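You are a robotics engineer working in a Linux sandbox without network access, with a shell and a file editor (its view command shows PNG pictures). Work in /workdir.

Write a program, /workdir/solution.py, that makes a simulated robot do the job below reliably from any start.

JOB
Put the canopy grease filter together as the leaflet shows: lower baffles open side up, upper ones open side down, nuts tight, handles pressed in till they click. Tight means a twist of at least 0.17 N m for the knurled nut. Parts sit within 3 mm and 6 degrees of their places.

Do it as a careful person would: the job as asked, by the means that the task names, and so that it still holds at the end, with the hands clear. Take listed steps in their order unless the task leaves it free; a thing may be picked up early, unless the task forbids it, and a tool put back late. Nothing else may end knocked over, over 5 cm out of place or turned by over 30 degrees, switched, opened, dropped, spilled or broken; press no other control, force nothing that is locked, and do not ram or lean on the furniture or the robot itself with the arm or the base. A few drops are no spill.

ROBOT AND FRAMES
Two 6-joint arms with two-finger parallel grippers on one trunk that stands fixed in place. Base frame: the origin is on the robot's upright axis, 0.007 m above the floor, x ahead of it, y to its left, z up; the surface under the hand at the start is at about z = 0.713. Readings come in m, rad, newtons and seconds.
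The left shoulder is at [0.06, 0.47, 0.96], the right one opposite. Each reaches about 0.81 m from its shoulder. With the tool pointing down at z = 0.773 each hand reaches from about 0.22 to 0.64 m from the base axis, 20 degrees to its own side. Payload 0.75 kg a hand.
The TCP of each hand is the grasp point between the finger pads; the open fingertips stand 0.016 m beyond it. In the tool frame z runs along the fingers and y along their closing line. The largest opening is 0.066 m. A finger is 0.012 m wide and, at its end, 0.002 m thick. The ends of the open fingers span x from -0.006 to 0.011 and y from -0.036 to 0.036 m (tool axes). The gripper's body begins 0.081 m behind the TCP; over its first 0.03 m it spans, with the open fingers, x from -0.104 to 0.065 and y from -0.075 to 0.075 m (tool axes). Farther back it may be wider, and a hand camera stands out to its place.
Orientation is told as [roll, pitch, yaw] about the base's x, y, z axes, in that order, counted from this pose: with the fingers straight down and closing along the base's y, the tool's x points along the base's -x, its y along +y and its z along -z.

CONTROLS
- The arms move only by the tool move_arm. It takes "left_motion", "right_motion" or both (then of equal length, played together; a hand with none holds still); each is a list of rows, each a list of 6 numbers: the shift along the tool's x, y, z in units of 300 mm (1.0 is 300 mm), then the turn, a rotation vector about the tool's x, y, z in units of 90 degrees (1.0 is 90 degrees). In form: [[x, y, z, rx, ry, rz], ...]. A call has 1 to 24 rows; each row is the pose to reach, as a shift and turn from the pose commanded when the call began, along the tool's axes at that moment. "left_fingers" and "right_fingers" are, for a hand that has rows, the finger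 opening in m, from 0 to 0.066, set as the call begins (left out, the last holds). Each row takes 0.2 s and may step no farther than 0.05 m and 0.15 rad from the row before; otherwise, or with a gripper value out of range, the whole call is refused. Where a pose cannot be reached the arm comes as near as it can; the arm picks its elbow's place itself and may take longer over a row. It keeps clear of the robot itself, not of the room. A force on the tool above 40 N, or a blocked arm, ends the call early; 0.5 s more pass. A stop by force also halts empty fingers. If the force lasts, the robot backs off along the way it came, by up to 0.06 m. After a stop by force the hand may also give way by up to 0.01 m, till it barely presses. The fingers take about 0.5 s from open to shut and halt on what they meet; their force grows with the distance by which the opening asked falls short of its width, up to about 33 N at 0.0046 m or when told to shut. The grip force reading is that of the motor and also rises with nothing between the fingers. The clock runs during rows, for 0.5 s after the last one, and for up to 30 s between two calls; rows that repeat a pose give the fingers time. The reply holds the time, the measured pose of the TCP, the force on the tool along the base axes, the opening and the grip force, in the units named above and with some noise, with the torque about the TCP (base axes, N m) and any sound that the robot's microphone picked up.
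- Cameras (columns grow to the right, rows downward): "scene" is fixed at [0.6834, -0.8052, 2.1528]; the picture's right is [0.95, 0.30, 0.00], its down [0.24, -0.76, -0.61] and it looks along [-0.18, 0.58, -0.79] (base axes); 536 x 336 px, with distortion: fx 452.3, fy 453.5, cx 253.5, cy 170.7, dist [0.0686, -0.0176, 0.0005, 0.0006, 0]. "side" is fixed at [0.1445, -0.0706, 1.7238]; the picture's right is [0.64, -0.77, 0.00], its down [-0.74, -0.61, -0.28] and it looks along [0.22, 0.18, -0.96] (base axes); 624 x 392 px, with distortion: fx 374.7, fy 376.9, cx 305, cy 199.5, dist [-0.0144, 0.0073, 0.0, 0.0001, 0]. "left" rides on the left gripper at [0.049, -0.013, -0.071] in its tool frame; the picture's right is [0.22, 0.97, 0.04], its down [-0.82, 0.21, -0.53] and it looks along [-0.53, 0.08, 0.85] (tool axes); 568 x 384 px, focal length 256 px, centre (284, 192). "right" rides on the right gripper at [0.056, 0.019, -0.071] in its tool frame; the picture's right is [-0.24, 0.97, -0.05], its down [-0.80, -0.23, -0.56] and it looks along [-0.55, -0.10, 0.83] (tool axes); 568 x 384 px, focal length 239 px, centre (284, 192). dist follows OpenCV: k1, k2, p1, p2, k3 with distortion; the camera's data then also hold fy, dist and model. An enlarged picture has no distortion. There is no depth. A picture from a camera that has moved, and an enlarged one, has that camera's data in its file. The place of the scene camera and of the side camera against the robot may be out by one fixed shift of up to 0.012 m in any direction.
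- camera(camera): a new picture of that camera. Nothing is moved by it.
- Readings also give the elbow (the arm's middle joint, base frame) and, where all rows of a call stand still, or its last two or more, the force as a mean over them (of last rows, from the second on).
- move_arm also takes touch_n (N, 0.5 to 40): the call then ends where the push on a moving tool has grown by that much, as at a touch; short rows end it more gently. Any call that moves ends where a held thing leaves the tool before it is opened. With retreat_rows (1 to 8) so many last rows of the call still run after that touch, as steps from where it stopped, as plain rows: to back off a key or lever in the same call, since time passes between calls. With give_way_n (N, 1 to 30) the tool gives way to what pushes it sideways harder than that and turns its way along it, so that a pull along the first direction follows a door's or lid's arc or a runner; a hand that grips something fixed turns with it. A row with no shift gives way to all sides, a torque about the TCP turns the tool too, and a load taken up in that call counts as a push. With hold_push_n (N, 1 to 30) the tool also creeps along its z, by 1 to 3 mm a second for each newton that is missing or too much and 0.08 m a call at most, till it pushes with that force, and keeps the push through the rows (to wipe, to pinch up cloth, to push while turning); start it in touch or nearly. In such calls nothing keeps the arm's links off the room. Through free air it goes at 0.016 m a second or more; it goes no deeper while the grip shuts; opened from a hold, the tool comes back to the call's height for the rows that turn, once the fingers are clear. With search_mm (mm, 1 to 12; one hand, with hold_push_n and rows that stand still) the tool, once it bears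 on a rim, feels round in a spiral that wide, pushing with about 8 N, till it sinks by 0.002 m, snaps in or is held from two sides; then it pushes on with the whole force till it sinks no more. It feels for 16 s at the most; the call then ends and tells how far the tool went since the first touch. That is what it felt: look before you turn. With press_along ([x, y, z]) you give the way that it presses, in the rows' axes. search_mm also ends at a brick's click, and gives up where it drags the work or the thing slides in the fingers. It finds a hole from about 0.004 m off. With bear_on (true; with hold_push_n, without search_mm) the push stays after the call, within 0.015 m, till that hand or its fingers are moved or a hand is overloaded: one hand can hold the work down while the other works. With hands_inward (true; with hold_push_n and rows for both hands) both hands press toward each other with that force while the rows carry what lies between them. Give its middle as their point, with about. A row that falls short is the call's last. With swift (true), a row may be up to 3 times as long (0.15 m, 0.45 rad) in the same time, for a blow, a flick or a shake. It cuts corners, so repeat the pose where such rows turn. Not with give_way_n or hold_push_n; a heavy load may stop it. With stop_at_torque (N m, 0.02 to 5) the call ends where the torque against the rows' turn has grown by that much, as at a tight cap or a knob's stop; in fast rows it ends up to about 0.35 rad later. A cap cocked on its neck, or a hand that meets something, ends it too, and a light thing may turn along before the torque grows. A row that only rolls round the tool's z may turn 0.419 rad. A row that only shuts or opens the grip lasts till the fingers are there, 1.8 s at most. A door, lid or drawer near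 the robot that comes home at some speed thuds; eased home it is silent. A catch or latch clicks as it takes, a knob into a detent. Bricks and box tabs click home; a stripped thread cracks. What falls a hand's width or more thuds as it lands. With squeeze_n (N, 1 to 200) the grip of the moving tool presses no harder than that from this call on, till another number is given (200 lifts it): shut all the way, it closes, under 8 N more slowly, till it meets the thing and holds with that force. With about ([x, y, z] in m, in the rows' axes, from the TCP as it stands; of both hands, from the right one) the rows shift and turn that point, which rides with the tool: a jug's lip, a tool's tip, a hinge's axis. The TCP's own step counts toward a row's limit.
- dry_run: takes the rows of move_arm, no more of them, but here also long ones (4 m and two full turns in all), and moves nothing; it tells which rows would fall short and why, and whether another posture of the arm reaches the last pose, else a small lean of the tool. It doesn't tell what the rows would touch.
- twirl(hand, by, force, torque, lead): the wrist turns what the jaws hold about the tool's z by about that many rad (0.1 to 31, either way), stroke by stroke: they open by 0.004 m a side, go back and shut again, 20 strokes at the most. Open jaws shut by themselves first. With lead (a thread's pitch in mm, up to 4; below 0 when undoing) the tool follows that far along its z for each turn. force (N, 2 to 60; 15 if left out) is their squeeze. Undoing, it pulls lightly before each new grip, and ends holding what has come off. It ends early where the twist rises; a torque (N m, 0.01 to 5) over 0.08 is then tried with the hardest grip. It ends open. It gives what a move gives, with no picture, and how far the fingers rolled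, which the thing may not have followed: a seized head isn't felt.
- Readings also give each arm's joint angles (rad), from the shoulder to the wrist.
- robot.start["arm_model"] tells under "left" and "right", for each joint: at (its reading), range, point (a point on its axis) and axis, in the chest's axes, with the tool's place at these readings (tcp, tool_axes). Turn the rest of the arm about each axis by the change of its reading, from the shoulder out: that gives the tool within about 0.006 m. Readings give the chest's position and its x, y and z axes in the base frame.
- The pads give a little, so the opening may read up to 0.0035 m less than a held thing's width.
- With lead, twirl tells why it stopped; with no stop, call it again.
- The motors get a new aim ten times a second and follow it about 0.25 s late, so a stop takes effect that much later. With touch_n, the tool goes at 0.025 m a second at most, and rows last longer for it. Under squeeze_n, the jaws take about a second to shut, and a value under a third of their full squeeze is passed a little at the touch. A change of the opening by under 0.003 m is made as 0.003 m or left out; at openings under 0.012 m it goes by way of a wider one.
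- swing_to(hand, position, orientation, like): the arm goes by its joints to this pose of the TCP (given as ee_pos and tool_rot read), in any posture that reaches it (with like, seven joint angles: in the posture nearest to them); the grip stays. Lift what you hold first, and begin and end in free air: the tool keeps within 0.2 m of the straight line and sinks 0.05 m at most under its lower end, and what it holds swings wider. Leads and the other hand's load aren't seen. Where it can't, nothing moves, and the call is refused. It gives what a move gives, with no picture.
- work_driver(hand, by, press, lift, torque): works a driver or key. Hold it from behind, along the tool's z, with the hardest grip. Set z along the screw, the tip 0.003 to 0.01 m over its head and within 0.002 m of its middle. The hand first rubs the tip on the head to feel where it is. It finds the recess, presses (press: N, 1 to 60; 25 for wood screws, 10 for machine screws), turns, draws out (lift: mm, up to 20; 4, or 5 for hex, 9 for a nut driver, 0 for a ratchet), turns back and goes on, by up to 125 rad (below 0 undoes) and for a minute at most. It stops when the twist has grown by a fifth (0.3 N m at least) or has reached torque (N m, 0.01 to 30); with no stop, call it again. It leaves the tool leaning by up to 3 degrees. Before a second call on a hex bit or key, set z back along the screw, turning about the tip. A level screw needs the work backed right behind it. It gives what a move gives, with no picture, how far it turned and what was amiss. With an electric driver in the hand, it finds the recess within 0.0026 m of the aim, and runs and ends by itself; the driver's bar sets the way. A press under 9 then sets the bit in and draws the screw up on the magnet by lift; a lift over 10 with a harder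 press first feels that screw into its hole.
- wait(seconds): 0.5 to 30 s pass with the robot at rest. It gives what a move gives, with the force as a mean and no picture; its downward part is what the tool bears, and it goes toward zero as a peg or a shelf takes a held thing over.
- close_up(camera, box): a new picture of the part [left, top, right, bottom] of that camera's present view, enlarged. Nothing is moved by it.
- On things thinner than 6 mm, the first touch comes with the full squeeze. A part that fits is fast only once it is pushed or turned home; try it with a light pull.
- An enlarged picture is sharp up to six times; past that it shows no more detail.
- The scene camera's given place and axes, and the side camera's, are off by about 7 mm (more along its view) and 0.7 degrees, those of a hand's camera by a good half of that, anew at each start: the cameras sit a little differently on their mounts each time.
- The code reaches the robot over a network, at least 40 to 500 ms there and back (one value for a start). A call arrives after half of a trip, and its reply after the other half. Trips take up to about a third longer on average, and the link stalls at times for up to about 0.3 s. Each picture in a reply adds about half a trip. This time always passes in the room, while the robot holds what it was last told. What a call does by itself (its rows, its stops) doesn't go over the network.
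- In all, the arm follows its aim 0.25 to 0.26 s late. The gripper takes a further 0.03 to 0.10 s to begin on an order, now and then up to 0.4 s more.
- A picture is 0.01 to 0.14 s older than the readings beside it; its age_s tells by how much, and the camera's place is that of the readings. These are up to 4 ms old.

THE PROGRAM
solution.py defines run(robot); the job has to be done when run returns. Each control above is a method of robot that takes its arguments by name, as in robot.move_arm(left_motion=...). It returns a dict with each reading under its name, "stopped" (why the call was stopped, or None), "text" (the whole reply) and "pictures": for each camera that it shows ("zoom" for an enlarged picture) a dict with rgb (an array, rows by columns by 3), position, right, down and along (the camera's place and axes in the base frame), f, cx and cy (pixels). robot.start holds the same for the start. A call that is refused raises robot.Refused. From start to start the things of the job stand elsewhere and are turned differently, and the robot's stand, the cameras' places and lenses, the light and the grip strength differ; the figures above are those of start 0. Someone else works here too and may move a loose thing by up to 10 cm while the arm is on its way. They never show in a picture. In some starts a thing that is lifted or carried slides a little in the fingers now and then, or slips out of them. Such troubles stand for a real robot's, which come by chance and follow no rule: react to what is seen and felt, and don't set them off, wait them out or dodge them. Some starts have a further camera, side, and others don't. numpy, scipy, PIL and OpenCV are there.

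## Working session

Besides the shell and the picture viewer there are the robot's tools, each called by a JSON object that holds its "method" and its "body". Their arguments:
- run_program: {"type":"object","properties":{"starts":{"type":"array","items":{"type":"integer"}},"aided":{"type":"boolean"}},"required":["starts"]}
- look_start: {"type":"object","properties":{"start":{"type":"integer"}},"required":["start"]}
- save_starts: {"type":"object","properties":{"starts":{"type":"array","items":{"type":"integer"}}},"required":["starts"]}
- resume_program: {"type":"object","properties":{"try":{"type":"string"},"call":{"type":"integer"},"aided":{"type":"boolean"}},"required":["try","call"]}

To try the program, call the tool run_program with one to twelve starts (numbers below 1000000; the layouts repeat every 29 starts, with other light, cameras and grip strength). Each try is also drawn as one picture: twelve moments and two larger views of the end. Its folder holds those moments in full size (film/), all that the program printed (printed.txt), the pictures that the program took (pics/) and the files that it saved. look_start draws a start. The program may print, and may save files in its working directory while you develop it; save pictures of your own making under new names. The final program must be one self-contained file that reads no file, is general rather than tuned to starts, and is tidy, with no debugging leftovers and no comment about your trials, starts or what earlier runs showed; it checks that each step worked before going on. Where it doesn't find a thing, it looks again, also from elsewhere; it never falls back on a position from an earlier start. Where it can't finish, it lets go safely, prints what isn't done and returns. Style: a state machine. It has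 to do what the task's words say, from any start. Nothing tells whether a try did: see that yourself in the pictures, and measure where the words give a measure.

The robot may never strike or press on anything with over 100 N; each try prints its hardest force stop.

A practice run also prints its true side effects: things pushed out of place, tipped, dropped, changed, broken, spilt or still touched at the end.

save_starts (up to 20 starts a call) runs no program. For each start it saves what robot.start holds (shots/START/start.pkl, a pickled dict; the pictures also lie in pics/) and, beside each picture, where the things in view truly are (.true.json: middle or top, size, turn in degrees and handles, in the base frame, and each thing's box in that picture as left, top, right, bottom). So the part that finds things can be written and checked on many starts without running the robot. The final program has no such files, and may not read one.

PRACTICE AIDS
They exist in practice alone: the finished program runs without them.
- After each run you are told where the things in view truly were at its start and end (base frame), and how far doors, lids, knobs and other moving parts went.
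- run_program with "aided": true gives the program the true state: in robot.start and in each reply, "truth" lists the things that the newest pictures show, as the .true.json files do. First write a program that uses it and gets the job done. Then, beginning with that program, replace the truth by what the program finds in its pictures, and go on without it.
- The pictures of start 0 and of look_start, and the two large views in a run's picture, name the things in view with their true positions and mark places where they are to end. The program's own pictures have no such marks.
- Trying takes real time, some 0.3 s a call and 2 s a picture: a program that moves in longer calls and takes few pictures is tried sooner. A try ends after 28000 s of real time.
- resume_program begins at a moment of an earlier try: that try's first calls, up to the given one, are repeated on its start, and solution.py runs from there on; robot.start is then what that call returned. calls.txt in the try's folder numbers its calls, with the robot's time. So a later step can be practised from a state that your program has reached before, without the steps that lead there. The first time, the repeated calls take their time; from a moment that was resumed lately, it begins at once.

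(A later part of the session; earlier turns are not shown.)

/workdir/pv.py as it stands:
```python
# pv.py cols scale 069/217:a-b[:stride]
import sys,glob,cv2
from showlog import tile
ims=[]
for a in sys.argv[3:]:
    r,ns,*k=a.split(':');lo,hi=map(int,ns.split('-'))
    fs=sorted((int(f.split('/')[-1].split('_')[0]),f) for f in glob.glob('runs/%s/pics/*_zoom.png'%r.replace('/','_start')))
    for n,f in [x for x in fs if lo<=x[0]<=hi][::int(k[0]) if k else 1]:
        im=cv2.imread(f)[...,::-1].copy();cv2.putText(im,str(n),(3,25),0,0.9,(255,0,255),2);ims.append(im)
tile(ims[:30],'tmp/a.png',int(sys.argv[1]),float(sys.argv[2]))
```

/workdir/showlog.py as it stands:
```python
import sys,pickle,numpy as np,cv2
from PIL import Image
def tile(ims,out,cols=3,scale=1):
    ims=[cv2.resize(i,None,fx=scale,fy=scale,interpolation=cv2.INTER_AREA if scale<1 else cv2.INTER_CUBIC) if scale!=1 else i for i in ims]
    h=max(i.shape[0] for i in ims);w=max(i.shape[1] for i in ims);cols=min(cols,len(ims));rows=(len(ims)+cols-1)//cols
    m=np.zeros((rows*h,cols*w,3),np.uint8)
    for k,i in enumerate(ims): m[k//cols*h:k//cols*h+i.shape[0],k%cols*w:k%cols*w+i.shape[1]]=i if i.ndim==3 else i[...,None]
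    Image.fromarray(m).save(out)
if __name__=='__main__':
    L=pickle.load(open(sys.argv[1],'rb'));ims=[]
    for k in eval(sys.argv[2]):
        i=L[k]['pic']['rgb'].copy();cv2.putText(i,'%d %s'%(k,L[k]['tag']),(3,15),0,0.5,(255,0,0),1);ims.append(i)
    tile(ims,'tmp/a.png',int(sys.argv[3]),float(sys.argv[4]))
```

```bash
cd /workdir && cat src/90_job.py src/95_run.py
```

```text
# ---------------------------------------------------------------------------
# The job, as a state machine. Each state is a method that returns the next.
# ---------------------------------------------------------------------------

MOST_SETBACKS, MOST_MOVES = 12, 40


def facing(part, step):
    """1 if a part lies as the step wants it, 0 on its side, -1 the other way up."""
    return face_up(part) @ step.seats[0][2, :3]


def needs_turning(part, step):
    return facing(part, step) < (0 if part.kind == "handle" else 1)


class Job(Fitter):
    def __init__(self, robot):
        super().__init__(robot)
        self.step = self.arm = self.part = self.seat = None
        self.setbacks = self.moves = 0

    def free_seats(self, step):
        return np.array([seat for seat in step.seats
                         if all(norm(seat[:3, 3] - taken[:3, 3]) > 3 * MM for taken in self.table.fitted.values())])

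    def goals(self, step):
        """The poses in the frame at which a part of this step may be let go."""
        return pose(step.release * UP) @ turned_seats(step.kind, self.free_seats(step))

    def entered_seat(self, part):
        """The free seat in which a part lies, or into which it only has to be turned or pressed."""
        seats = turned_seats(part.kind, self.free_seats(self.step)) if self.step and part.kind == self.step.kind else []
        return next((seat for seat in seats if self.has_entered(part, seat, self.step)), None)

    def wanted(self):
        """The loose parts that the present step can use; of the baffles, those that need the least turning."""
        parts = self.table.of_kind(self.step.kind)
        if self.step.kind != "baffle":
            return parts
        best = max([facing(part, self.step) for part in parts] + [0 if self.table.missing("baffle") else -1])
        return [part for part in parts if facing(part, self.step) == best]

    def onward(self, arm, part, grasps):
        """For each grasp, what it costs to go on with the part: to turn it over, or to bring it to a seat."""
        step = next((step for step in STEPS if step.kind == part.kind and len(self.free_seats(step))), None)
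        if step is None:
            return np.zeros(len(grasps))
        if needs_turning(part, step):
            return np.where(tilts(part, grasps, step.seats[0][2, :3]).any(1), 0, np.inf)
        return self.seat_efforts(arm, part, grasps, self.goals(step)).min(0)

    def prepare(self):
        self.find_frame()
        self.calibrate()
        self.survey()
        return self.choose

    def choose(self):
        table = self.table
        table.set_frame(table.frame.pose)
        self.step = next((step for step in STEPS if len(self.free_seats(step))), None)
        self.moves += 1
        if self.moves > MOST_MOVES:
            return self.finish
        if self.step is None:
            return self.verify
        for part in table.parts:
            if self.entered_seat(part) is not None:
                self.part, self.seat = part, self.entered_seat(part)
                return self.regrip if part.kind in ("nut", "handle") else self.inspect
        parts = self.wanted()
        strays = [part for part in table.parts if table.beside_frame(part.core).min() < 0]
        if strays and not set(strays) & set(parts):
            self.part = min(strays, key=lambda part: part.kind != "block")
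            return self.clear
        if self.step.kind in ("comb", "strip") and self.moves < 5:
            for self.part in table.of_kind("nut"):
                if self.cramped(self.part) and np.isfinite(self.best_grasp(self.part)[0]):
                    return self.clear
        if self.step.kind == "nut" and not self.studs_in_reach(self.goals(self.step)):
            return self.pull_frame
        parts = [part for part in parts if part in strays] or parts
        if not parts:
            raise Trouble(f"there is no part left for the {self.step.name}")
        costs = np.array([np.inf if self.piled_on(part) else self.best_grasp(part, self.onward)[0] for part in parts])
        hardest_first = self.step.kind in ("nut", "handle")
        ranks = np.where(np.isfinite(costs), -costs if hardest_first else costs, 100 + RANDOM.random(len(parts)))
        self.part = parts[ranks.argmin()]
        return self.fetch if np.isfinite(costs.min()) else self.make_room

    def make_room(self):
        """Frees a part that no hand can take: drags it, or moves what is in the way."""
        blocked = self.part
        for self.part in self.piled_on(blocked) + [blocked] + self.obstacles(blocked):
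            if not self.piled_on(self.part) and np.isfinite(self.best_grasp(self.part)[0]):
                return self.clear
            cost, *how = self.best_drag(self.part)
            print('== drag', self.part.kind, self.part.middle[:2], cost)  #dev
            if np.isfinite(cost):
                self.drag(self.part, *how)
                return self.review
        self.part = blocked
        self.misses.append(blocked.pose)
        raise (Rethink if len(self.misses) <= 4 else Trouble)(f"no hand can get at the {blocked.kind}")

    def clear(self):
        cost, arm, grasp = self.best_grasp(self.part, self.aside_efforts)
        print('== clear', self.part.kind, cost)  #dev
        if self.piled_on(self.part) or not np.isfinite(cost):
            return self.make_room
        self.take(arm, self.part, grasp)
        self.lift(arm)
        self.put_down(arm, self.best_spot(arm, self.onward))
        return self.review if self.part.kind == "handle" else self.choose

    def pull_frame(self):
        """Slides the frame, by an upper baffle, till the hands reach the studs that are left."""
        table = self.table
        arm, baffle, grasp, shift, in_the_way = self.best_pull(self.free_seats(self.step))
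        print('== pull', arm.name, shift / MM, [p.kind for p in in_the_way])  #dev
        if in_the_way:
            self.part = min(in_the_way, key=lambda part: part.kind != "block")
            return self.clear
        self.part = table.frame
        self.check_frame(self.hover(arm, baffle.pose @ grasp))
        self.grip(arm, baffle, grasp)
        start = arm.pose
        arm.move(shifted(start, shift - MM * UP), pace=0.006, rest=1)
        table.set_frame(arm.pose @ inv(start) @ table.frame.pose)
        self.let_go(arm)
        return self.review

    def fetch(self):
        _, self.arm, grasp = self.best_grasp(self.part, self.onward)
        print('== fetch', self.step.name, round(_, 2), self.arm.name, self.part.middle[:2], apply(grasp, TIP) / MM, grasp[:3, 2])  #dev
        self.take(self.arm, self.part, grasp)
        self.lift(self.arm)
        return self.turn_over if needs_turning(self.part, self.step) else self.bring

    def change_grip(self):
        """Puts the part down where it can be taken in a better way."""
        self.changes.append(self.arm)
        self.put_down(self.arm, self.best_spot(self.arm, self.onward))
        return self.choose

    def turn_over(self):
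        tilt = tilts(self.part, self.arm.grasp[None], self.step.seats[0][2, :3])[0]
        print('== turn', face_up(self.part), tilt)  #dev
        if not tilt.any():
            return self.change_grip
        self.put_down(self.arm, self.best_spot(self.arm, up=tilt))
        return self.review

    def bring(self):
        arm, step, goals = self.arm, self.step, self.goals(self.step)
        places = self.table.frame.pose @ goals
        cost = self.seat_efforts(arm, arm.load, arm.grasp[None], goals)[:, 0]
        cost += 0.1 * np.abs(arm.inverse(places @ arm.grasp) - arm.joints).max(1)
        if step.kind == "nut":
            cost += 3 * norm(places[:, :3, 3] - arm.tip)
        else:
            cost -= 0.5 * norm(places[:, :3, 3] - arm.shoulder)
        if not np.isfinite(cost.min()):
            return self.change_grip
        self.seat = raised(goals[cost.argmin()], -step.release)
        ways = {"baffle": self.lay_baffle, "nut": self.start_nut, "handle": self.set_handle}
        ways.get(step.kind, self.thread_on)(arm, self.seat, step)
        if step.kind == "nut" or step.kind == "handle" and can_press(arm.grasp):
            return self.fasten
        self.let_go(arm)
        return self.inspect

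    def inspect(self):
        """Looks from three sides how the part lies that was let go in the frame."""
        DEV['tag'] = 'inspect'  #dev
        views = self.look_round(self.part.skin, [], 3, self.arm and [self.arm])
        if not self.lies_in_seat(self.part, self.seat, self.step, views):
            raise Trouble(f"the {self.part.kind} does not lie in its seat")
        return self.regrip if self.part.kind == "handle" else self.tick_off

    def regrip(self):
        """Takes hold of a nut or handle that stands in its seat but isn't fast yet."""
        part, goals = self.part, raised(self.seat, self.step.release)[None]
        if part.kind == "nut" and not self.studs_in_reach(goals):
            return self.pull_frame
        cost, self.arm, grasp = self.best_grasp(part, lambda *held: self.seat_efforts(*held, goals)[0])
        if not np.isfinite(cost):
            raise Trouble(f"the {part.kind} can't be reached in its seat")
        self.take(self.arm, part, grasp)
        return self.fasten

    def fasten(self):
        if self.part.kind == "nut":
            self.tighten(self.arm, self.part, self.seat)
        else:
            self.click_in(self.arm, self.seat, self.step)
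        self.let_go(self.arm)
        if self.part.kind == "handle" and not self.part.clicked:
            raise Trouble("the handle has popped out again")
        return self.tick_off

    def tick_off(self):
        self.table.parts.remove(self.part)
        self.table.fitted[self.part] = self.seat
        self.setbacks = self.moves = 0
        self.misses, self.changes = [], []
        return self.choose

    def verify(self):
        """Looks whether all nuts and handles are still in their seats; any that isn't is done again."""
        table = self.table
        DEV['tag'] = 'verify'  #dev
        views = self.look_round(table.frame.skin, [], 5)
        for step in STEPS[-2:]:
            for part, seat in list(table.fitted.items()):
                if part.kind == step.kind and not self.lies_in_seat(part, seat, step, views):
                    del table.fitted[part]
                    table.parts.append(part)
                    self.step, self.part = step, part
                    raise Trouble(f"a {part.kind} is not in its seat")
        return self.finish

    def after(self, trouble):
        """The state to go on with when a step has not worked."""
        print(f"Setback: {trouble}")
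        if isinstance(trouble, Rethink):
            return self.change_grip if self.arm and self.arm.load else self.choose
        self.setbacks += 1
        if self.setbacks > MOST_SETBACKS + 3:
            return self.report
        return self.free_hands if self.table.area is not None or self.setbacks > 3 else self.prepare

    def free_hands(self):
        for arm in self.arms:
            if arm.load and self.entered_seat(arm.load) is None:
                arm.rise(15 * MM)
                try:
                    spot = self.best_spot(arm)
                except Trouble:
                    self.unload(arm)
                else:
                    self.put_down(arm, spot)
            elif arm.tip[2] < self.table.level + 0.1:
                self.let_go(arm)
        return self.review if self.setbacks <= MOST_SETBACKS and self.table.area is not None else self.finish

    def guesses(self):
        """Where a part may be without having fallen: where it was left, in a free seat, or on its way into one."""
        step = self.step or STEPS[0]
        guesses = [Body(step.kind, self.table.frame.pose @ place)
                   for seat in self.free_seats(step) for place in perches(step, seat)]
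        return guesses + [Body(self.part.kind, self.part.pose)] if self.part else guesses

    def review(self):
        """Looks anew at how things lie, round the last part worked on and then ever farther out."""
        table, views, part = self.table, [], self.part or self.table.frame
        if part in table.parts:
            table.parts.remove(part)
        points = grid(WORK_LOW + [0.015, 0.04], WORK_HIGH - 0.04, table.level + 0.02, 0.03)
        points = points[table.room(points) > 0]
        disturbed = np.r_[part.skin, table.frame.skin] if table.beside_frame(part.core).min() < 0 else part.skin
        apart = norm((points[:, None] - disturbed)[..., :2]).min(1)
        DEV['tag'] = 'review'  #dev
        for stage, reach in enumerate((0.05, 0.13, 0.25, 1, 1)):
            near = points[apart < apart.min() + reach]
            self.sweep(views, near, self.arms, 5 + int(5 * reach), 2.5)
            print('review', reach, len(views))  #dev
            table.update(views, near.min(0)[:2] - 0.06, near.max(0)[:2] + 0.06, self.guesses(), 0.07 * (reach < 1))
            if not any(map(table.missing, KIT)) and stage >= self.setbacks // 3:
                break
        self.check_faces(views)
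        return self.choose

    def finish(self):
        for arm in self.arms:
            self.park(arm)
        return self.report

    def report(self):
        undone = [f"{len(self.free_seats(step))} of the {step.name}" for step in STEPS if len(self.free_seats(step))]
        print("Not done: " + ", ".join(undone) if undone else "The filter is put together.")


def run(robot):
    job = Job(robot)
    state = job.prepare
    while state:
        try:
            state = state()
        except (Trouble, robot.Refused) as trouble:
            state = job.after(trouble)
```

```bash
cd /workdir && sed -n 985,1100p runs/071_start224/calls.txt | tr '\n' ';'; python pv.py 6 0.4 071/224:1000-1100:2
```

```text
985 1762.5 s move_arm;986 1764.1 s move_arm;987 1767.7 s move_arm;988 1769.3 s move_arm;989 1769.3 s close_up;990 1770.3 s move_arm;991 1771.8 s move_arm;992 1775.2 s move_arm;993 1775.3 s close_up;994 1776.5 s move_arm;995 1777.4 s move_arm;996 1778.4 s move_arm;997 1779.4 s move_arm;998 1780.2 s move_arm;999 1783.6 s move_arm;1000 1784.6 s move_arm;1001 1787.9 s move_arm;1002 1788.0 s close_up;1003 1789.2 s move_arm;1004 1790.2 s move_arm;1005 1790.9 s move_arm;1006 1796.4 s move_arm;1007 1797.4 s move_arm;1008 1800.8 s move_arm;1009 1800.9 s close_up;1010 1802.0 s move_arm;1011 1803.0 s move_arm;1012 1804.0 s move_arm;1013 1804.8 s move_arm;1014 1808.2 s move_arm;1015 1809.2 s move_arm;1016 1812.7 s move_arm;1017 1812.8 s close_up;1018 1814.0 s move_arm;1019 1815.0 s move_arm;1020 1816.0 s move_arm;1021 1816.8 s move_arm;1022 1822.0 s move_arm;1023 1827.6 s move_arm;1024 1828.6 s move_arm;1025 1832.2 s move_arm;1026 1832.2 s close_up;1027 1833.4 s move_arm;1028 1834.4 s move_arm;1029 1835.2 s move_arm;1030 1840.3 s move_arm;1031 1845.5 s move_arm;1032 1846.5 s move_arm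;1033 1849.9 s move_arm;1034 1850.0 s close_up;1035 1851.1 s move_arm;1036 1852.1 s move_arm;1037 1853.1 s move_arm;1038 1853.9 s move_arm;1039 1859.1 s move_arm;1040 1862.5 s move_arm;1041 1863.5 s move_arm;1042 1866.3 s move_arm;1043 1866.3 s close_up;1044 1867.5 s move_arm;1045 1868.5 s move_arm;1046 1869.5 s move_arm;1047 1870.5 s move_arm;1048 1871.2 s move_arm;1049 1872.0 s move_arm;1050 1872.8 s move_arm;1051 1873.6 s move_arm;1052 1874.4 s move_arm;1053 1875.2 s move_arm;1054 1876.0 s move_arm;1055 1876.7 s move_arm;1056 1877.5 s move_arm;1057 1879.5 s move_arm;1058 1881.1 s move_arm;1059 1884.6 s move_arm;1060 1884.7 s close_up;1061 1886.1 s move_arm;1062 1887.1 s move_arm;1063 1888.5 s move_arm;1064 1889.5 s move_arm;1065 1890.9 s move_arm;1066 1890.9 s close_up;1067 1893.2 s move_arm;1068 1893.3 s close_up;1069 1894.4 s move_arm;1070 1895.8 s move_arm;1071 1897.4 s move_arm;1072 1899.0 s move_arm;1073 1903.2 s move_arm;1074 1903.3 s close_up;1075 1904.6 s move_arm;1076 1905.6 s move_arm;1077 1907.0 s move_arm;1078 1907.9 s move_arm;1079 1908.9 s move_arm;1080 1909.9 s move_arm;1081 1910.9 s move_arm;1082 1912.3 s move_arm;1083 1913.3 s move_arm;1084 1913.3 s close_up;1085 1918.2 s move_arm;1086 1918.3 s close_up;1087 1921.4 s move_arm;1088 1921.4 s close_up;1089 1923.0 s move_arm;1090 1924.0 s move_arm;1091 1925.0 s move_arm;1092 1927.0 s move_arm;1093 1927.1 s close_up;1094 1927.4 s close_up;1095 1933.2 s move_arm;1096 1933.3 s close_up;1097 1933.7 s close_up;1098 1935.5 s move_arm;1099 1936.5 s move_arm;1100 1937.4 s move_arm;
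```

View /workdir/tmp/a.png

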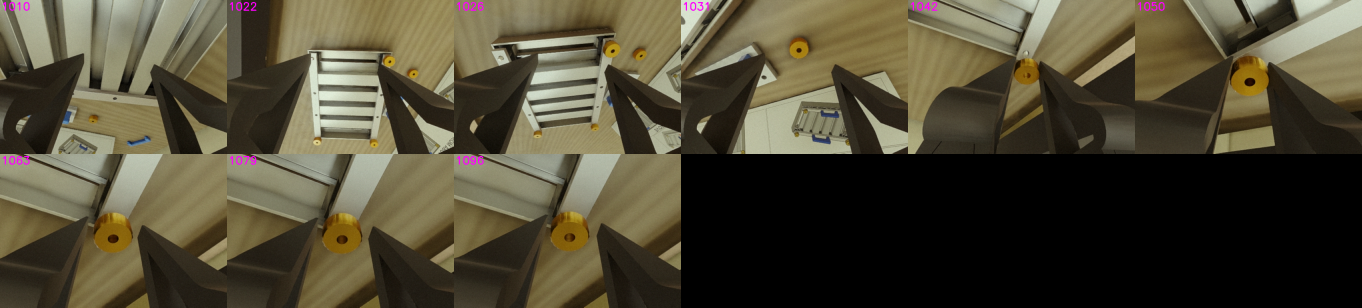

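```bash
cd /workdir && cat src/85_fit.py
```

```text
# ---------------------------------------------------------------------------
# Fitting one part into the frame.
# ---------------------------------------------------------------------------

FULL_ROLL = 2.8
THREAD_PITCH = 1 * MM
TIGHT = 0.17
SLIGHT_DOUBT = spread([0.6, 0.6, 0.4], [0.1, 0.1, 0.25])


class Fitter(Handler):
    def sees_frame(self, view, guide=None, doubt=spread([2.5, 2.5, 0.7], [0.2, 0.2, 0.9])):
        """Finds where the assembly stands in this view, and most exactly the guide in it; tells if it shows."""
        table, before = self.table, self.table.frame.pose
        unknown = Unknown(table.assembly, doubt)
        share, count = locate([view], table.assembly, unknown, table.parts, 500)
        fine = Unknown(table.assembly, spread(0.5, [0.1, 0.1, 0.2]))
        fit([view], [guide or table.frame], [fine], table.bodies, (2, 1, 0.7))
        print('frame', round(share, 2), count, unknown.total / SC, fine.total / SC, np.array(agreement([view], [guide or table.frame], table.bodies)))  #dev
        if share > 0.36 and count > 60:
            return True
        table.set_frame(before)
        return False

    def check_frame(self, view, **options):
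        if not self.sees_frame(view, **options):
            raise Trouble("the frame is not where it was")

    def look_round(self, points, views, count, arms=None):
        """Adds views of these points from other sides, and makes all agree on where the assembly stands."""
        frame, relative = self.table.frame, []
        for k in range(count):
            if k == len(views):
                views.append(self.look_at(points, arms=arms, heights=(0.1, 0.16), earlier=views))
            self.table.set_frame(frame.pose)
            self.check_frame(views[k])
            relative.append(inv(frame.pose) @ views[k].pose)
        self.table.set_frame(frame.pose)
        for view, place in zip(views, relative):
            view.pose = frame.pose @ place
        return views

    def find_perch(self, part, seat, step, views):
        """Finds which of the ways in which a long part may lie over this seat the views bear out best, and how well."""
        frame, bodies = self.table.frame, [*self.table.assembly, part]
        for view in views:
            unknown = Unknown(view, spread([2.5, 2.5, 1], [0.3, 0.3, 0.9]), part.middle)
            locate([view], bodies, unknown, self.table.parts, 500)
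        cameras, results = [view.pose for view in views], []
        seated, *others = frame.pose @ perches(step, seat)
        others.sort(key=lambda place: -likeness(views, Body(part.kind, place), self.table.assembly, 2.0))
        for part.pose in [seated, *others[:6]]:
            for view, camera in zip(views, cameras):
                view.pose = camera
            unknowns = [Unknown(part, spread([0.6, 0.6, 0.2], [1, 0.05, 0.2], part.pose[:3, :3]))]
            unknowns += [Unknown(view, spread(1, 0.4), part.middle) for view in views]
            fit(views, bodies, unknowns, (), (2.5, 1.5, 1), 7.0)
            share = agreement(views, [part], bodies)[0]
            results.append((share + 2 * agreement(views, self.table.assembly, bodies)[0], share, part.pose))
        print('perch', np.array([r[0] for r in results]) - results[0][0])  #dev
        _, share, part.pose = max(results, key=lambda result: result[0])
        return share

    def lies_in_seat(self, part, seat, step, views):
        """Finds how a part lies that should be in this seat; tells whether it is."""
        part.pose = self.table.frame.pose @ seat
        if part.kind in ("nut", "handle"):
            doubt = spread([0.8, 0.5, 2], [0.5, 0.5, 0.1] if part.kind == "nut" else [2, 0.7, 0.2], part.pose[:3, :3])
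            share, _ = locate(views, [part], Unknown(part, doubt), self.table.bodies, 500)
        else:
            share = self.find_perch(part, seat, step, views)
        print('inspect', part.kind, round(share, 2), 0, self.misfit(part, seat).ravel() / MM, round(part.pose[2, 1] / DEG, 1))  #dev
        return share > (0.36 if part.kind == "nut" else 0.48) and self.has_entered(part, seat, step)

    def has_entered(self, part, seat, step):
        misfit = self.misfit(part, seat)
        square = part.pose[2, 2] * seat[2, 2] > 0.98
        return square and norm(misfit[:, :2]).max() < 3 * MM and misfit[:, 2].max() < step.allowance

    def misfit(self, part, seat):
        """For each end of a part, how far it is from its seat, along the frame's axes."""
        ends = np.outer(SIDES, [part.shape.high[0] * (part.kind != "nut"), 0, 0])
        return apply(inv(self.table.frame.pose) @ part.pose, ends) - apply(seat, ends)

    def look_past(self, arm, place, targets):
        """Goes to the pose nearest to this one from which the load hides none of one of these groups of points."""
        shifts = grid((-0.13, -0.13), (0.13, 0.13), 0, 0.015)
        lens = copy.copy(arm.lens)
        lens.pose, lens.free = place @ arm.mount, arm.unmasked(arm.lens, arm.opening)
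        load = Body(arm.load.kind, place @ inv(arm.grasp))
        points = targets - shifts[:, None, None]
        seen = lens.shows(lens.project(points), 25)
        seen &= ~load.hides(points, lens)
        cost = (20 * (1 - seen.mean(2)) + 30 * norm(points - lens.pose[:3, 3]).mean(2)).min(1) + 20 * norm(shifts)
        cost += self.effort(arm, pose(shifts) @ place, arm.load, 8 * MM)
        cost[self.table.room(load.corners + shifts[:, None]).min(1) < 10 * MM] = np.inf
        self.travel(arm, shifted(place, shifts[cost.argmin()] * np.isfinite(cost.min())))
        DEV['tag'] = 'past'  #dev
        return arm.look()

    def line_up(self, arm, **options):
        """Finds the load and the assembly in one picture."""
        DEV['tag'] = 'over'  #dev
        view = arm.look()
        self.check_load(arm, view)
        self.check_frame(view, **options)

    def height_over(self, arm, seat):
        """Looks how far over the seat the higher end of the load is."""
        print('lower', DEV['settle'], self.misfit(arm.load, seat).ravel() / MM, arm.push)  #dev
        DEV['tag'] = 'in'  #dev
        self.check_load(arm, arm.look())
        print('   in', self.misfit(arm.load, seat).ravel() / MM)  #dev
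        return self.misfit(arm.load, seat)[:, 2].max()

    def lay_baffle(self, arm, seat, step):
        """Dips one end of the baffle between its guides, shoves it against the wall and lowers the other.
        If that lands on the far wall, the next shove is longer; if on a guide, it is shorter."""
        part, frame = arm.load, self.table.frame
        half, low, bottom = part.shape.high[0], step.entry / 4, apply(seat, part.shape.corners)[:, 2].min()
        slope, shove = (step.entry + 7 * MM - low) / (2 * half), 3 * MM

        def way(end):
            hinge = pose([end * half, 0, bottom])
            stages = [(-5 * MM, step.entry + 13 * MM, slope), (-5 * MM, step.entry + 5 * MM, slope),
                      (-5 * MM, low, slope), (shove - MM, low, slope), (shove, low, 0), (0, step.release, 0)]
            moves = [pose([end * ahead, 0, height], rot_y(end * tilt)) for ahead, height, tilt in stages]
            return frame.pose @ hinge @ moves @ inv(hinge) @ seat @ arm.grasp

        end = min(SIDES, key=lambda end: self.effort(arm, way(end)[3:4], part, 0)[0])
        self.travel(arm, way(end)[0])
        for _ in range(4):
            self.line_up(arm)
            above, ready, *rest = way(end)
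            arm.move(ready, pace=0.006, rest=1)
            arm.settle(ready, (1.5, 1.5), apply(inv(arm.pose), part.core[[0, -1]]))
            if arm.miss(ready, [TIP]).max() > 8 * MM:
                break
            arm.move(*rest, pace=0.003, rest=1)
            height = self.height_over(arm, seat)
            if height < step.release + 5 * MM:
                return
            shove += 1.5 * MM if abs(bottom + height - WALL * MM) < 4 * MM else -2.5 * MM
            arm.move(raised(arm.pose, step.entry), above, pace=0.008, rest=1)
        raise Trouble("the baffle does not go in")

    def find_holes(self, arm, seat, step):
        """Bears down lightly and, if need be, stirs; tells whether both ends have gone on."""
        frame = self.table.frame
        touch = frame.pose @ raised(seat, step.entry - MM) @ arm.grasp
        arm.touch_down(touch, 5 * MM)
        for radius in (0, 2 * MM, 3.2 * MM, 4.5 * MM):
            if radius:
                arm.stir(touch, radius, 5 * MM)
            if self.height_over(arm, seat) < step.entry - 2.5 * MM:
                return True
            misfit = self.misfit(arm.load, seat)
            if np.ptp(misfit[:, 2]) > 10 * MM:
                break
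            touch = shifted(touch, -frame.pose[:3, :2] @ np.clip(0.5 * misfit[:, :2].mean(0), -MM, MM))
        return False

    def sink(self, arm, seat, step):
        """Takes the load down the studs and tells whether both ends came along.
        If it catches on the way, it is jiggled between loose fingers."""
        frame = self.table.frame
        for height in np.arange(step.release, step.entry - 9 * MM, 7 * MM)[::-1]:
            place = frame.pose @ raised(seat, height) @ arm.grasp
            arm.move(place, pace=0.004, rest=1)
            print('sink', self.misfit(arm.load, seat).ravel() / MM, arm.push)  #dev
            reached = self.misfit(arm.load, seat)[:, 2].mean()
            highest = self.height_over(arm, seat)
            if highest > step.entry - 4 * MM:
                return False
            if reached > height + 5 * MM or arm.push > BEARING:
                break
        place = raised(place, max(reached, step.release) - height)
        arm.move(place, rest=3, fingers=arm.opening + 3.5 * MM)
        if max(reached, highest - MM) > 2 * step.release:
            for radius in (3.5, 4.5, 5.5):
                arm.stir(place, radius * MM)
        return True

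    def thread_on(self, arm, seat, step):
        """Lowers a comb or strip over its two studs."""
        frame, part = self.table.frame, arm.load
        studs = np.array([[(end * STUD_Y + x, y, step.entry / MM) for x in (-12, 12) for y in (-12, 0, 12)]
                          for end in SIDES]) * MM
        for _ in range(4):
            self.table.set_frame(frame.pose)
            above = frame.pose @ raised(seat, step.entry + 16 * MM) @ arm.grasp
            self.check_frame(self.look_past(arm, above, apply(frame.pose @ seat, studs)))
            arm.move(*self.route(arm, frame.pose @ raised(seat, step.entry + 12 * MM) @ arm.grasp), rest=1)
            self.line_up(arm, doubt=SLIGHT_DOUBT)
            if self.find_holes(arm, seat, step) and self.sink(arm, seat, step):
                return
            arm.rise(step.entry + 10 * MM - self.misfit(part, seat)[:, 2].min())
            if arm.leeway(frame.pose @ raised(seat, step.release) @ arm.grasp) < 0:
                break
        raise Trouble(f"the {part.kind} does not go on")

    def find_pins(self, arm, seat, strip):
        """Finds the held handle from its own hand's picture and the idle hand's, which shows pins and holes."""
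        table, handle = self.table, arm.load
        fingers = Body("fingers", arm.pose, finger_shape(arm.opening, FINGER))
        DEV['tag'] = 'pins'  #dev
        own = arm.look()
        seen = self.sees_frame(own, strip)
        field = np.array(list(itertools.product((-70, 0, 70), (-40, 0, 40), (-20, 45)))) * MM
        side = self.watch(self.other(arm), apply(table.frame.pose @ seat, field))
        share, _ = locate([side], table.assembly, Unknown(side, spread(6, 0.5), handle.middle), [handle, fingers])
        print('  side', round(share, 2), _)  #dev
        if share < 0.4 and not seen:
            raise Trouble("the frame is not where it was")
        if share < 0.4:
            return self.check_load(arm, own)
        fit([side], [strip], [Unknown(side, spread(0.5, 0.1), handle.middle)], [*table.bodies, fingers], (2, 1, 0.7))
        results = []
        for scale in (0.25, 1, 2):
            handle.pose = arm.pose @ inv(arm.grasp)
            unknown = Unknown(handle, scale ** 2 * spread([2.5, 0.8, 2.5], [6, 6, 1.5], arm.pose[:3, :3]), arm.tip)
            results.append((locate([own, side], [handle], unknown, [strip, fingers], 3000, 3)[0], handle.pose))
            if results[-1][0] > 0.78 - 0.1 * scale:
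                break
        share, place = max(results, key=lambda result: result[0])
        if share < 0.4:
            return self.check_load(arm, own)
        print('  pins', np.array([r[0] for r in results]), step_between(np.eye(4), arm.grasp @ inv(arm.pose) @ place) / SC, (apply(inv(table.frame.pose @ seat) @ place, np.array([[-35, 0, -6.6], [35, 0, -6.6]]) * MM) / MM - [[-35, 0, 0], [35, 0, 0]]).ravel())  #dev
        handle.pose, arm.grasp = place, inv(place) @ arm.pose

    def set_handle(self, arm, seat, step):
        """Sets the pins down on the strip and stirs till they go in, corrected each time by how far they missed."""
        frame, fitted, handle = self.table.frame, self.table.fitted, arm.load
        strip = min((body for body in fitted if body.kind == "strip"),
                    key=lambda body: norm((fitted[body] - seat)[:3, 3]))
        self.travel(arm, frame.pose @ raised(seat, step.entry + 12 * MM) @ arm.grasp)
        self.find_pins(arm, seat, strip)
        drift = np.zeros(6)
        for attempt, stirring in itertools.product(range(6), (False, True)):
            scatter = attempt * RANDOM.normal(size=6) * [0.1 * MM, 0.1 * MM, 0, 0, 0, 0.15 * DEG]
            touch = frame.pose @ stepped(raised(seat, step.entry), scatter - drift) @ arm.grasp
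            if arm.leeway(touch) < 0:
                break
            if stirring:
                arm.stir(touch, 2.5 * MM, 9 * MM)
            else:
                arm.touch_down(touch, 5 * MM)
            self.find_pins(arm, seat, strip)
            misfit = self.misfit(handle, seat)
            depth = step.entry - misfit[:, 2].max() + (0.3 + 0.15 * attempt if stirring else -1) * MM
            if min(depth, 2.5 * MM) > max(norm(misfit[:, :2]).max(), 0.7 * MM):
                return
            drift += np.clip(step_between(seat, inv(frame.pose) @ handle.pose), -0.03, 0.03) * [0.4, 0.4, 0, 0, 0, 0.5]
            drift[:2] = np.clip(drift[:2], -2.5 * MM, 2.5 * MM)
        raise Trouble("the handle's pins don't find their holes")

    def start_nut(self, arm, seat, step):
        """Sets the nut on its stud, turns it, and tries with a light pull whether the thread has taken."""
        frame, nut = self.table.frame, arm.load

        def over(height):
            tool = pose(apply(frame.pose, seat[:3, 3]), DOWN)
            tool = tool @ pose(rotation=rot_z(-FULL_ROLL - arm.inverse(tool)[5]))
            return shifted(tool, height * UP - tool[:3, :3] @ inv(arm.grasp)[:3, 3])

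        self.travel(arm, over(step.entry + 24 * MM))
        for _ in range(4):
            DEV['tag'] = 'over'  #dev
            self.check_frame(arm.look())
            view = arm.look(apply(frame.pose, seat[:3, 3]) + 20 * MM * UP, 2.0)
            self.check_load(arm, view)
            self.check_frame(view, doubt=spread(0.4, 0.1))
            if not centred(arm.grasp[None])[0]:
                raise Rethink("the nut sits askew in the fingers")
            arm.touch_down(over(step.entry), 4.5 * MM)
            print('on', DEV['settle'], self.misfit(nut, seat)[0] / MM, arm.push)  #dev
            arm.roll(2 * FULL_ROLL)
            print('rolled', self.misfit(nut, seat)[0] / MM)  #dev
            at_rest = arm.pose
            arm.move(arm.dipped(at_rest, -8 * MM), pace=0.004, rest=1)
            print('pulled', self.misfit(nut, seat)[0] / MM, arm.push)  #dev
            DEV['tag'] = 'in'  #dev
            view = arm.look(nut.middle, 1.5)
            self.check_load(arm, view)
            self.check_frame(view)
            print('seen', self.misfit(nut, seat)[0] / MM)  #dev
            *aside, height = self.misfit(nut, seat)[0]
            if norm(aside) < 5 * MM and height < step.allowance:
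                return arm.move(at_rest)
            arm.roll(-FULL_ROLL - 0.1 - arm.joints[5])
            arm.move(raised(arm.pose, 10 * MM), over(step.entry + 24 * MM), pace=0.005, rest=1)
        raise Trouble("the nut does not take the thread")

    def regrip_nut(self, arm, nut, seat, aside=0.0):
        """Opens the hand, turns it back and takes the nut again, so far aside of the tool's axis."""
        frame = self.table.frame
        arm.move(raised(arm.pose, MM), rest=1, fingers=34 * MM)
        arm.roll(-FULL_ROLL - arm.joints[5])
        DEV['tag'] = 'nut'  #dev
        view = arm.look(nut.middle, 1.5)
        self.check_frame(view, doubt=spread([1.5, 1.5, 0.4], [0.1, 0.1, 0.7]))
        stud = apply(frame.pose, seat[:3, 3])[:2]
        nut.pose = pose([*stud, nut.pose[2, 3]])
        unknown = Unknown(nut, spread(1.2, 0.1))
        share, _ = locate([view], [nut], unknown, tries=500)
        sight = nut.middle - view.pose[:3, 3]
        nut.pose = shifted(nut.pose, 0.6 * sight * ((stud - nut.pose[:2, 3]) @ sight[:2]) / (sight[:2] @ sight[:2]))
        print('nut', round(share, 2), unknown.total[:3] / MM, self.misfit(nut, seat)[0] / MM)  #dev
        if share < 0.4:
            raise Trouble("the nut is not on its stud")
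        place = pose(nut.pose[:3, 3] + (TIP[2] + 4.5 * MM) * UP, levelled(arm.pose[:3, :3])) @ pose([-aside, 0, 0])
        arm.settle(place, (1, 1.2), tries=3)
        arm.move(rest=1, fingers=0)
        if abs(arm.opening - 22 * MM) > 2.5 * MM:
            raise Trouble("the nut is not between the fingers")

    def pull_tight(self, arm, friction):
        """Turns on in small steps; tells whether the twist has risen well past what is asked."""
        twists = []
        while arm.joints[5] < FULL_ROLL + 0.1 and len(twists) < 20:
            arm.roll(0.035)
            twists.append(arm.twist - friction)
            if np.greater(twists, 1.55 * TIGHT).sum() > 1 or np.greater(twists, 1.2 * TIGHT).sum() > 5:
                print('tight', np.array(twists), friction, arm.opening)  #dev
                return True
        print('loose', np.array(twists), friction)  #dev
        return False

    def tighten(self, arm, nut, seat):
        """Runs the nut down stroke by stroke, slowly toward the end, and pulls it tight in the middle of the pads."""
        arm.load, frictions = None, []
        for _ in range(16):
            self.regrip_nut(arm, nut, seat)
            turns_left = self.misfit(nut, seat)[0, 2] / THREAD_PITCH
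            arm.roll(0.2)
            frictions.append(arm.twist)
            friction = np.clip(np.median(frictions), 0.05, 0.15)
            pace = 0.4 if turns_left > 3 else 0.12
            if arm.twist > friction + 0.1 or arm.roll(2 * FULL_ROLL - 0.2, pace, stop_at_torque=0.1):
                self.regrip_nut(arm, nut, seat, 0.8 * TIP[0])
                if self.pull_tight(arm, friction):
                    loosen_test(self, arm, nut, seat, friction)  #dev
                    if min(turns_left, self.misfit(nut, seat)[0, 2] / THREAD_PITCH) > 3:
                        raise Trouble("the nut binds before it is down")
                    return
            else:
                nut.pose = raised(nut.pose, -0.8 * THREAD_PITCH)
        raise Trouble("the nut does not come tight")

    def press(self, arm):
        """Presses down harder and harder till something snaps in; tells whether it did."""
        start = place = arm.pose
        while not arm.load.clicked:
            if arm.push > 33 or start[2, 3] - place[2, 3] > 40 * MM:
                arm.move(start, pace=0.006)
                return False
            place = shifted(place, (start - arm.pose)[:3, 3] * [0.7, 0.7, 0] - 2.5 * MM * UP)
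            arm.move(place, pace=0.002, rest=1)
            st(arm, arm.load.clicked)  #dev
        arm.move(raised(arm.pose, -4 * MM), pace=0.006)
        return arm.load.clicked

    def click_in(self, arm, seat, step):
        for _ in range(3):
            if self.press(arm):
                return
            self.lift(arm)
            self.set_handle(arm, seat, step)
        raise Trouble("the handle does not click")
```

```bash
cd /workdir && ls runs/071_start224/pics | grep png | sort -n | tail -90 | tr '\n' ' '; python pv.py 6 0.4 071/224:1100-1200:1
```

```text
930_zoom.png 931_zoom.png 938_zoom.png 942_zoom.png 949_zoom.png 958_zoom.png 965_zoom.png 973_zoom.png 980_zoom.png 987_zoom.png 1010_zoom.png 1019_zoom.png 1022_zoom.png 1024_zoom.png 1026_zoom.png 1029_zoom.png 1031_zoom.png 1040_zoom.png 1042_zoom.png 1043_zoom.png 1050_zoom.png 1054_zoom.png 1063_zoom.png 1071_zoom.png 1079_zoom.png 1088_zoom.png 1096_zoom.png 1105_zoom.png 1122_zoom.png 1129_zoom.png 1131_zoom.png 1137_zoom.png 1147_zoom.png 1149_zoom.png 1151_zoom.png 1156_zoom.png 1157_zoom.png 1159_zoom.png 1160_zoom.png 1165_zoom.png 1166_zoom.png 1168_zoom.png 1169_zoom.png 1174_zoom.png 1175_zoom.png 1177_zoom.png 1178_zoom.png 1183_zoom.png 1184_zoom.png 1186_zoom.png 1187_zoom.png 1192_zoom.png 1193_zoom.png 1195_zoom.png 1196_zoom.png 1202_zoom.png 1203_zoom.png 1205_zoom.png 1206_zoom.png 1209_zoom.png 1215_zoom.png 1217_zoom.png 1219_zoom.png 1221_zoom.png 1223_zoom.png 1225_zoom.png 1231_zoom.png 1233_zoom.png 1234_zoom.png 1239_zoom.png 1240_zoom.png 1242_zoom.png 1243_zoom.png 1247_zoom.png 1249_zoom.png 1251_zoom.png 1253_zoom.png 1270_zoom.png 1278_zoom.png 1280_zoom.png 1282_zoom.png 1287_zoom.png 1288_zoom.png 1290_zoom.png 1291_zoom.png 1299_zoom.png 1301_zoom.png 1304_zoom.png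 1306_zoom.png 1308_zoom.png 
```

View /workdir/tmp/a.png

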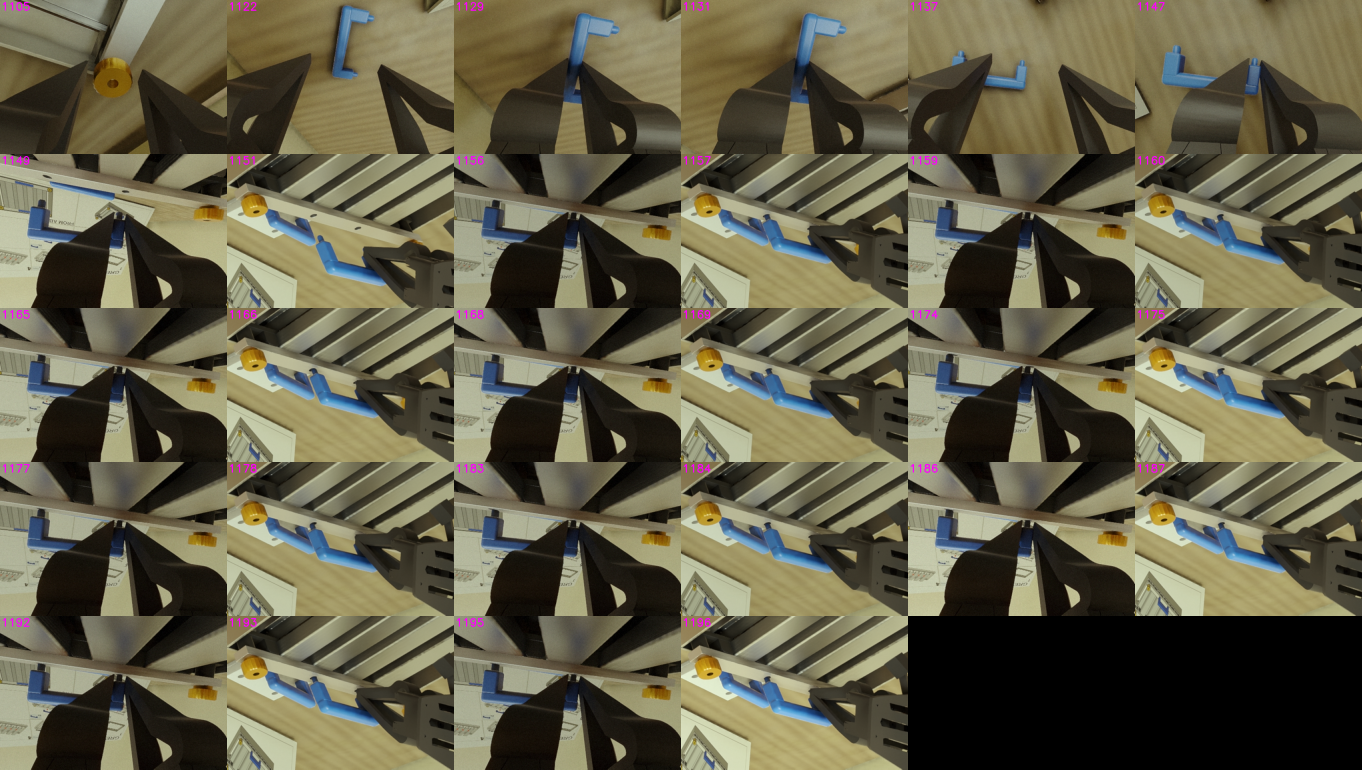

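```bash
cd /workdir && python pv.py 6 0.4 071/224:764-875:2 071/224:884-931:1 071/224:987-1024:1
```

```text
(no output)
```

View /workdir/tmp/a.png

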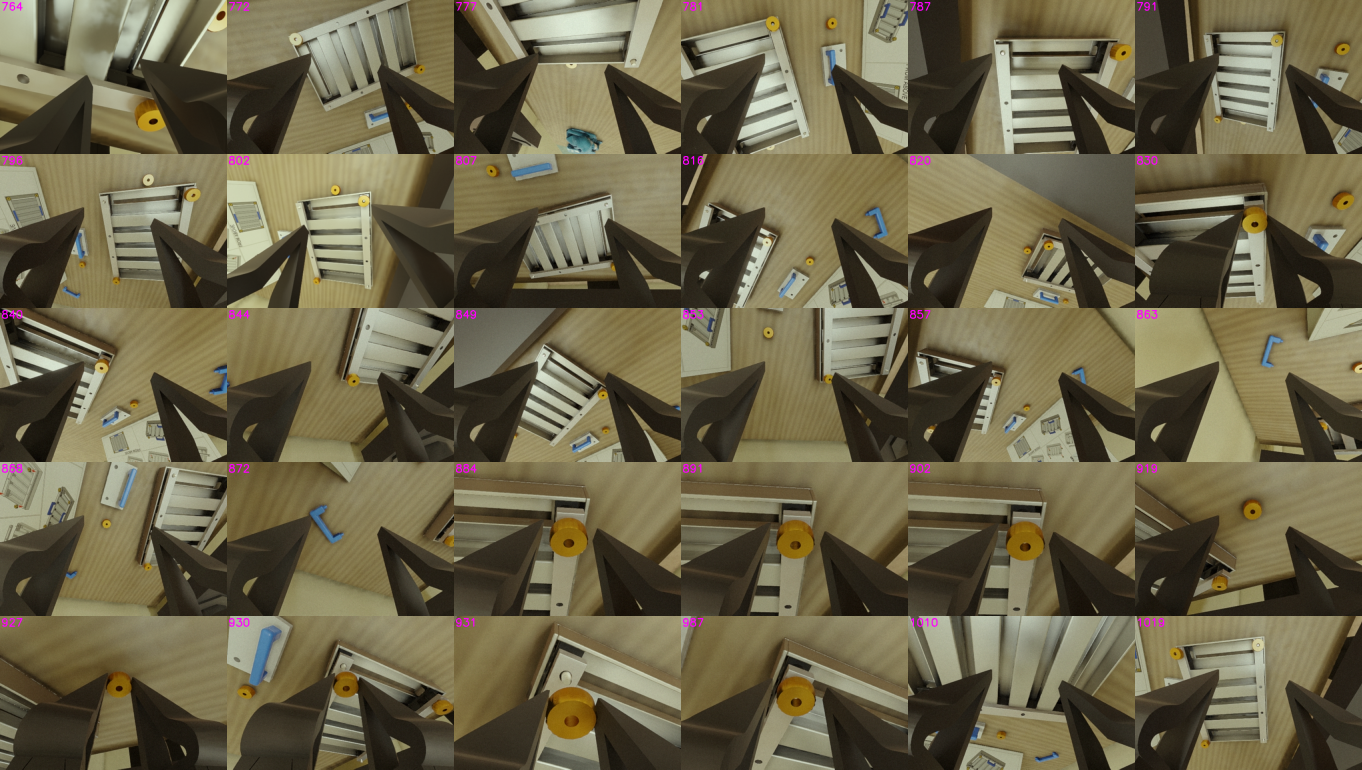

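```bash
cd /workdir && python pv.py 4 0.6 071/224:714-772:1 071/224:822-842:1 && sed -n 680,800p runs/071_start224/calls.txt | tr '\n' ';'
```

```text
680 1169.3 s move_arm;681 1170.0 s move_arm;682 1173.4 s move_arm;683 1174.4 s move_arm;684 1177.8 s move_arm;685 1177.9 s close_up;686 1179.1 s move_arm;687 1180.1 s move_arm;688 1181.1 s move_arm;689 1182.0 s move_arm;690 1182.8 s move_arm;691 1186.2 s move_arm;692 1187.2 s move_arm;693 1190.8 s move_arm;694 1190.9 s close_up;695 1192.1 s move_arm;696 1193.0 s move_arm;697 1193.8 s move_arm;698 1197.2 s move_arm;699 1198.2 s move_arm;700 1201.6 s move_arm;701 1201.7 s close_up;702 1202.9 s move_arm;703 1203.9 s move_arm;704 1204.8 s move_arm;705 1205.8 s move_arm;706 1206.6 s move_arm;707 1210.0 s move_arm;708 1211.0 s move_arm;709 1214.4 s move_arm;710 1214.5 s close_up;711 1215.8 s move_arm;712 1217.4 s move_arm;713 1222.8 s move_arm;714 1225.2 s move_arm;715 1228.6 s move_arm;716 1228.7 s close_up;717 1231.6 s move_arm;718 1231.7 s close_up;719 1234.9 s move_arm;720 1235.0 s close_up;721 1237.7 s move_arm;722 1237.7 s close_up;723 1240.6 s move_arm;724 1240.7 s close_up;725 1260.3 s move_arm;726 1260.3 s close_up;727 1264.4 s move_arm;728 1269.0 s move_arm;729 1269.1 s close_up;730 1273.6 s move_arm;731 1277.4 s move_arm;732 1277.4 s close_up;733 1280.9 s move_arm;734 1281.0 s close_up;735 1284.3 s move_arm;736 1284.3 s close_up;737 1294.0 s move_arm;738 1294.0 s close_up;739 1299.5 s move_arm;740 1300.7 s move_arm;741 1300.8 s close_up;742 1303.6 s move_arm;743 1303.7 s close_up;744 1307.8 s move_arm;745 1312.2 s move_arm;746 1312.3 s close_up;747 1316.5 s move_arm;748 1320.5 s move_arm;749 1320.6 s close_up;750 1332.1 s move_arm;751 1332.2 s close_up;752 1337.7 s move_arm;753 1339.2 s move_arm;754 1344.6 s move_arm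;755 1345.8 s move_arm;756 1345.9 s close_up;757 1351.4 s move_arm;758 1352.3 s move_arm;759 1355.5 s move_arm;760 1355.6 s close_up;761 1357.9 s move_arm;762 1358.0 s close_up;763 1362.1 s move_arm;764 1362.1 s close_up;765 1368.0 s move_arm;766 1368.1 s close_up;767 1369.3 s move_arm;768 1370.3 s move_arm;769 1372.1 s move_arm;770 1373.1 s move_arm;771 1374.5 s move_arm;772 1375.5 s move_arm;773 1375.5 s close_up;774 1379.1 s move_arm;775 1380.3 s move_arm;776 1381.3 s move_arm;777 1383.7 s move_arm;778 1385.3 s move_arm;779 1386.9 s move_arm;780 1389.9 s move_arm;781 1390.0 s close_up;782 1393.0 s move_arm;783 1393.1 s close_up;784 1397.4 s move_arm;785 1397.4 s close_up;786 1400.7 s move_arm;787 1400.8 s close_up;788 1403.0 s move_arm;789 1403.1 s close_up;790 1421.5 s move_arm;791 1423.1 s move_arm;792 1423.1 s close_up;793 1428.0 s move_arm;794 1428.1 s close_up;795 1430.5 s move_arm;796 1430.6 s close_up;797 1436.1 s move_arm;798 1436.2 s close_up;799 1438.6 s move_arm;800 1438.7 s close_up;
```

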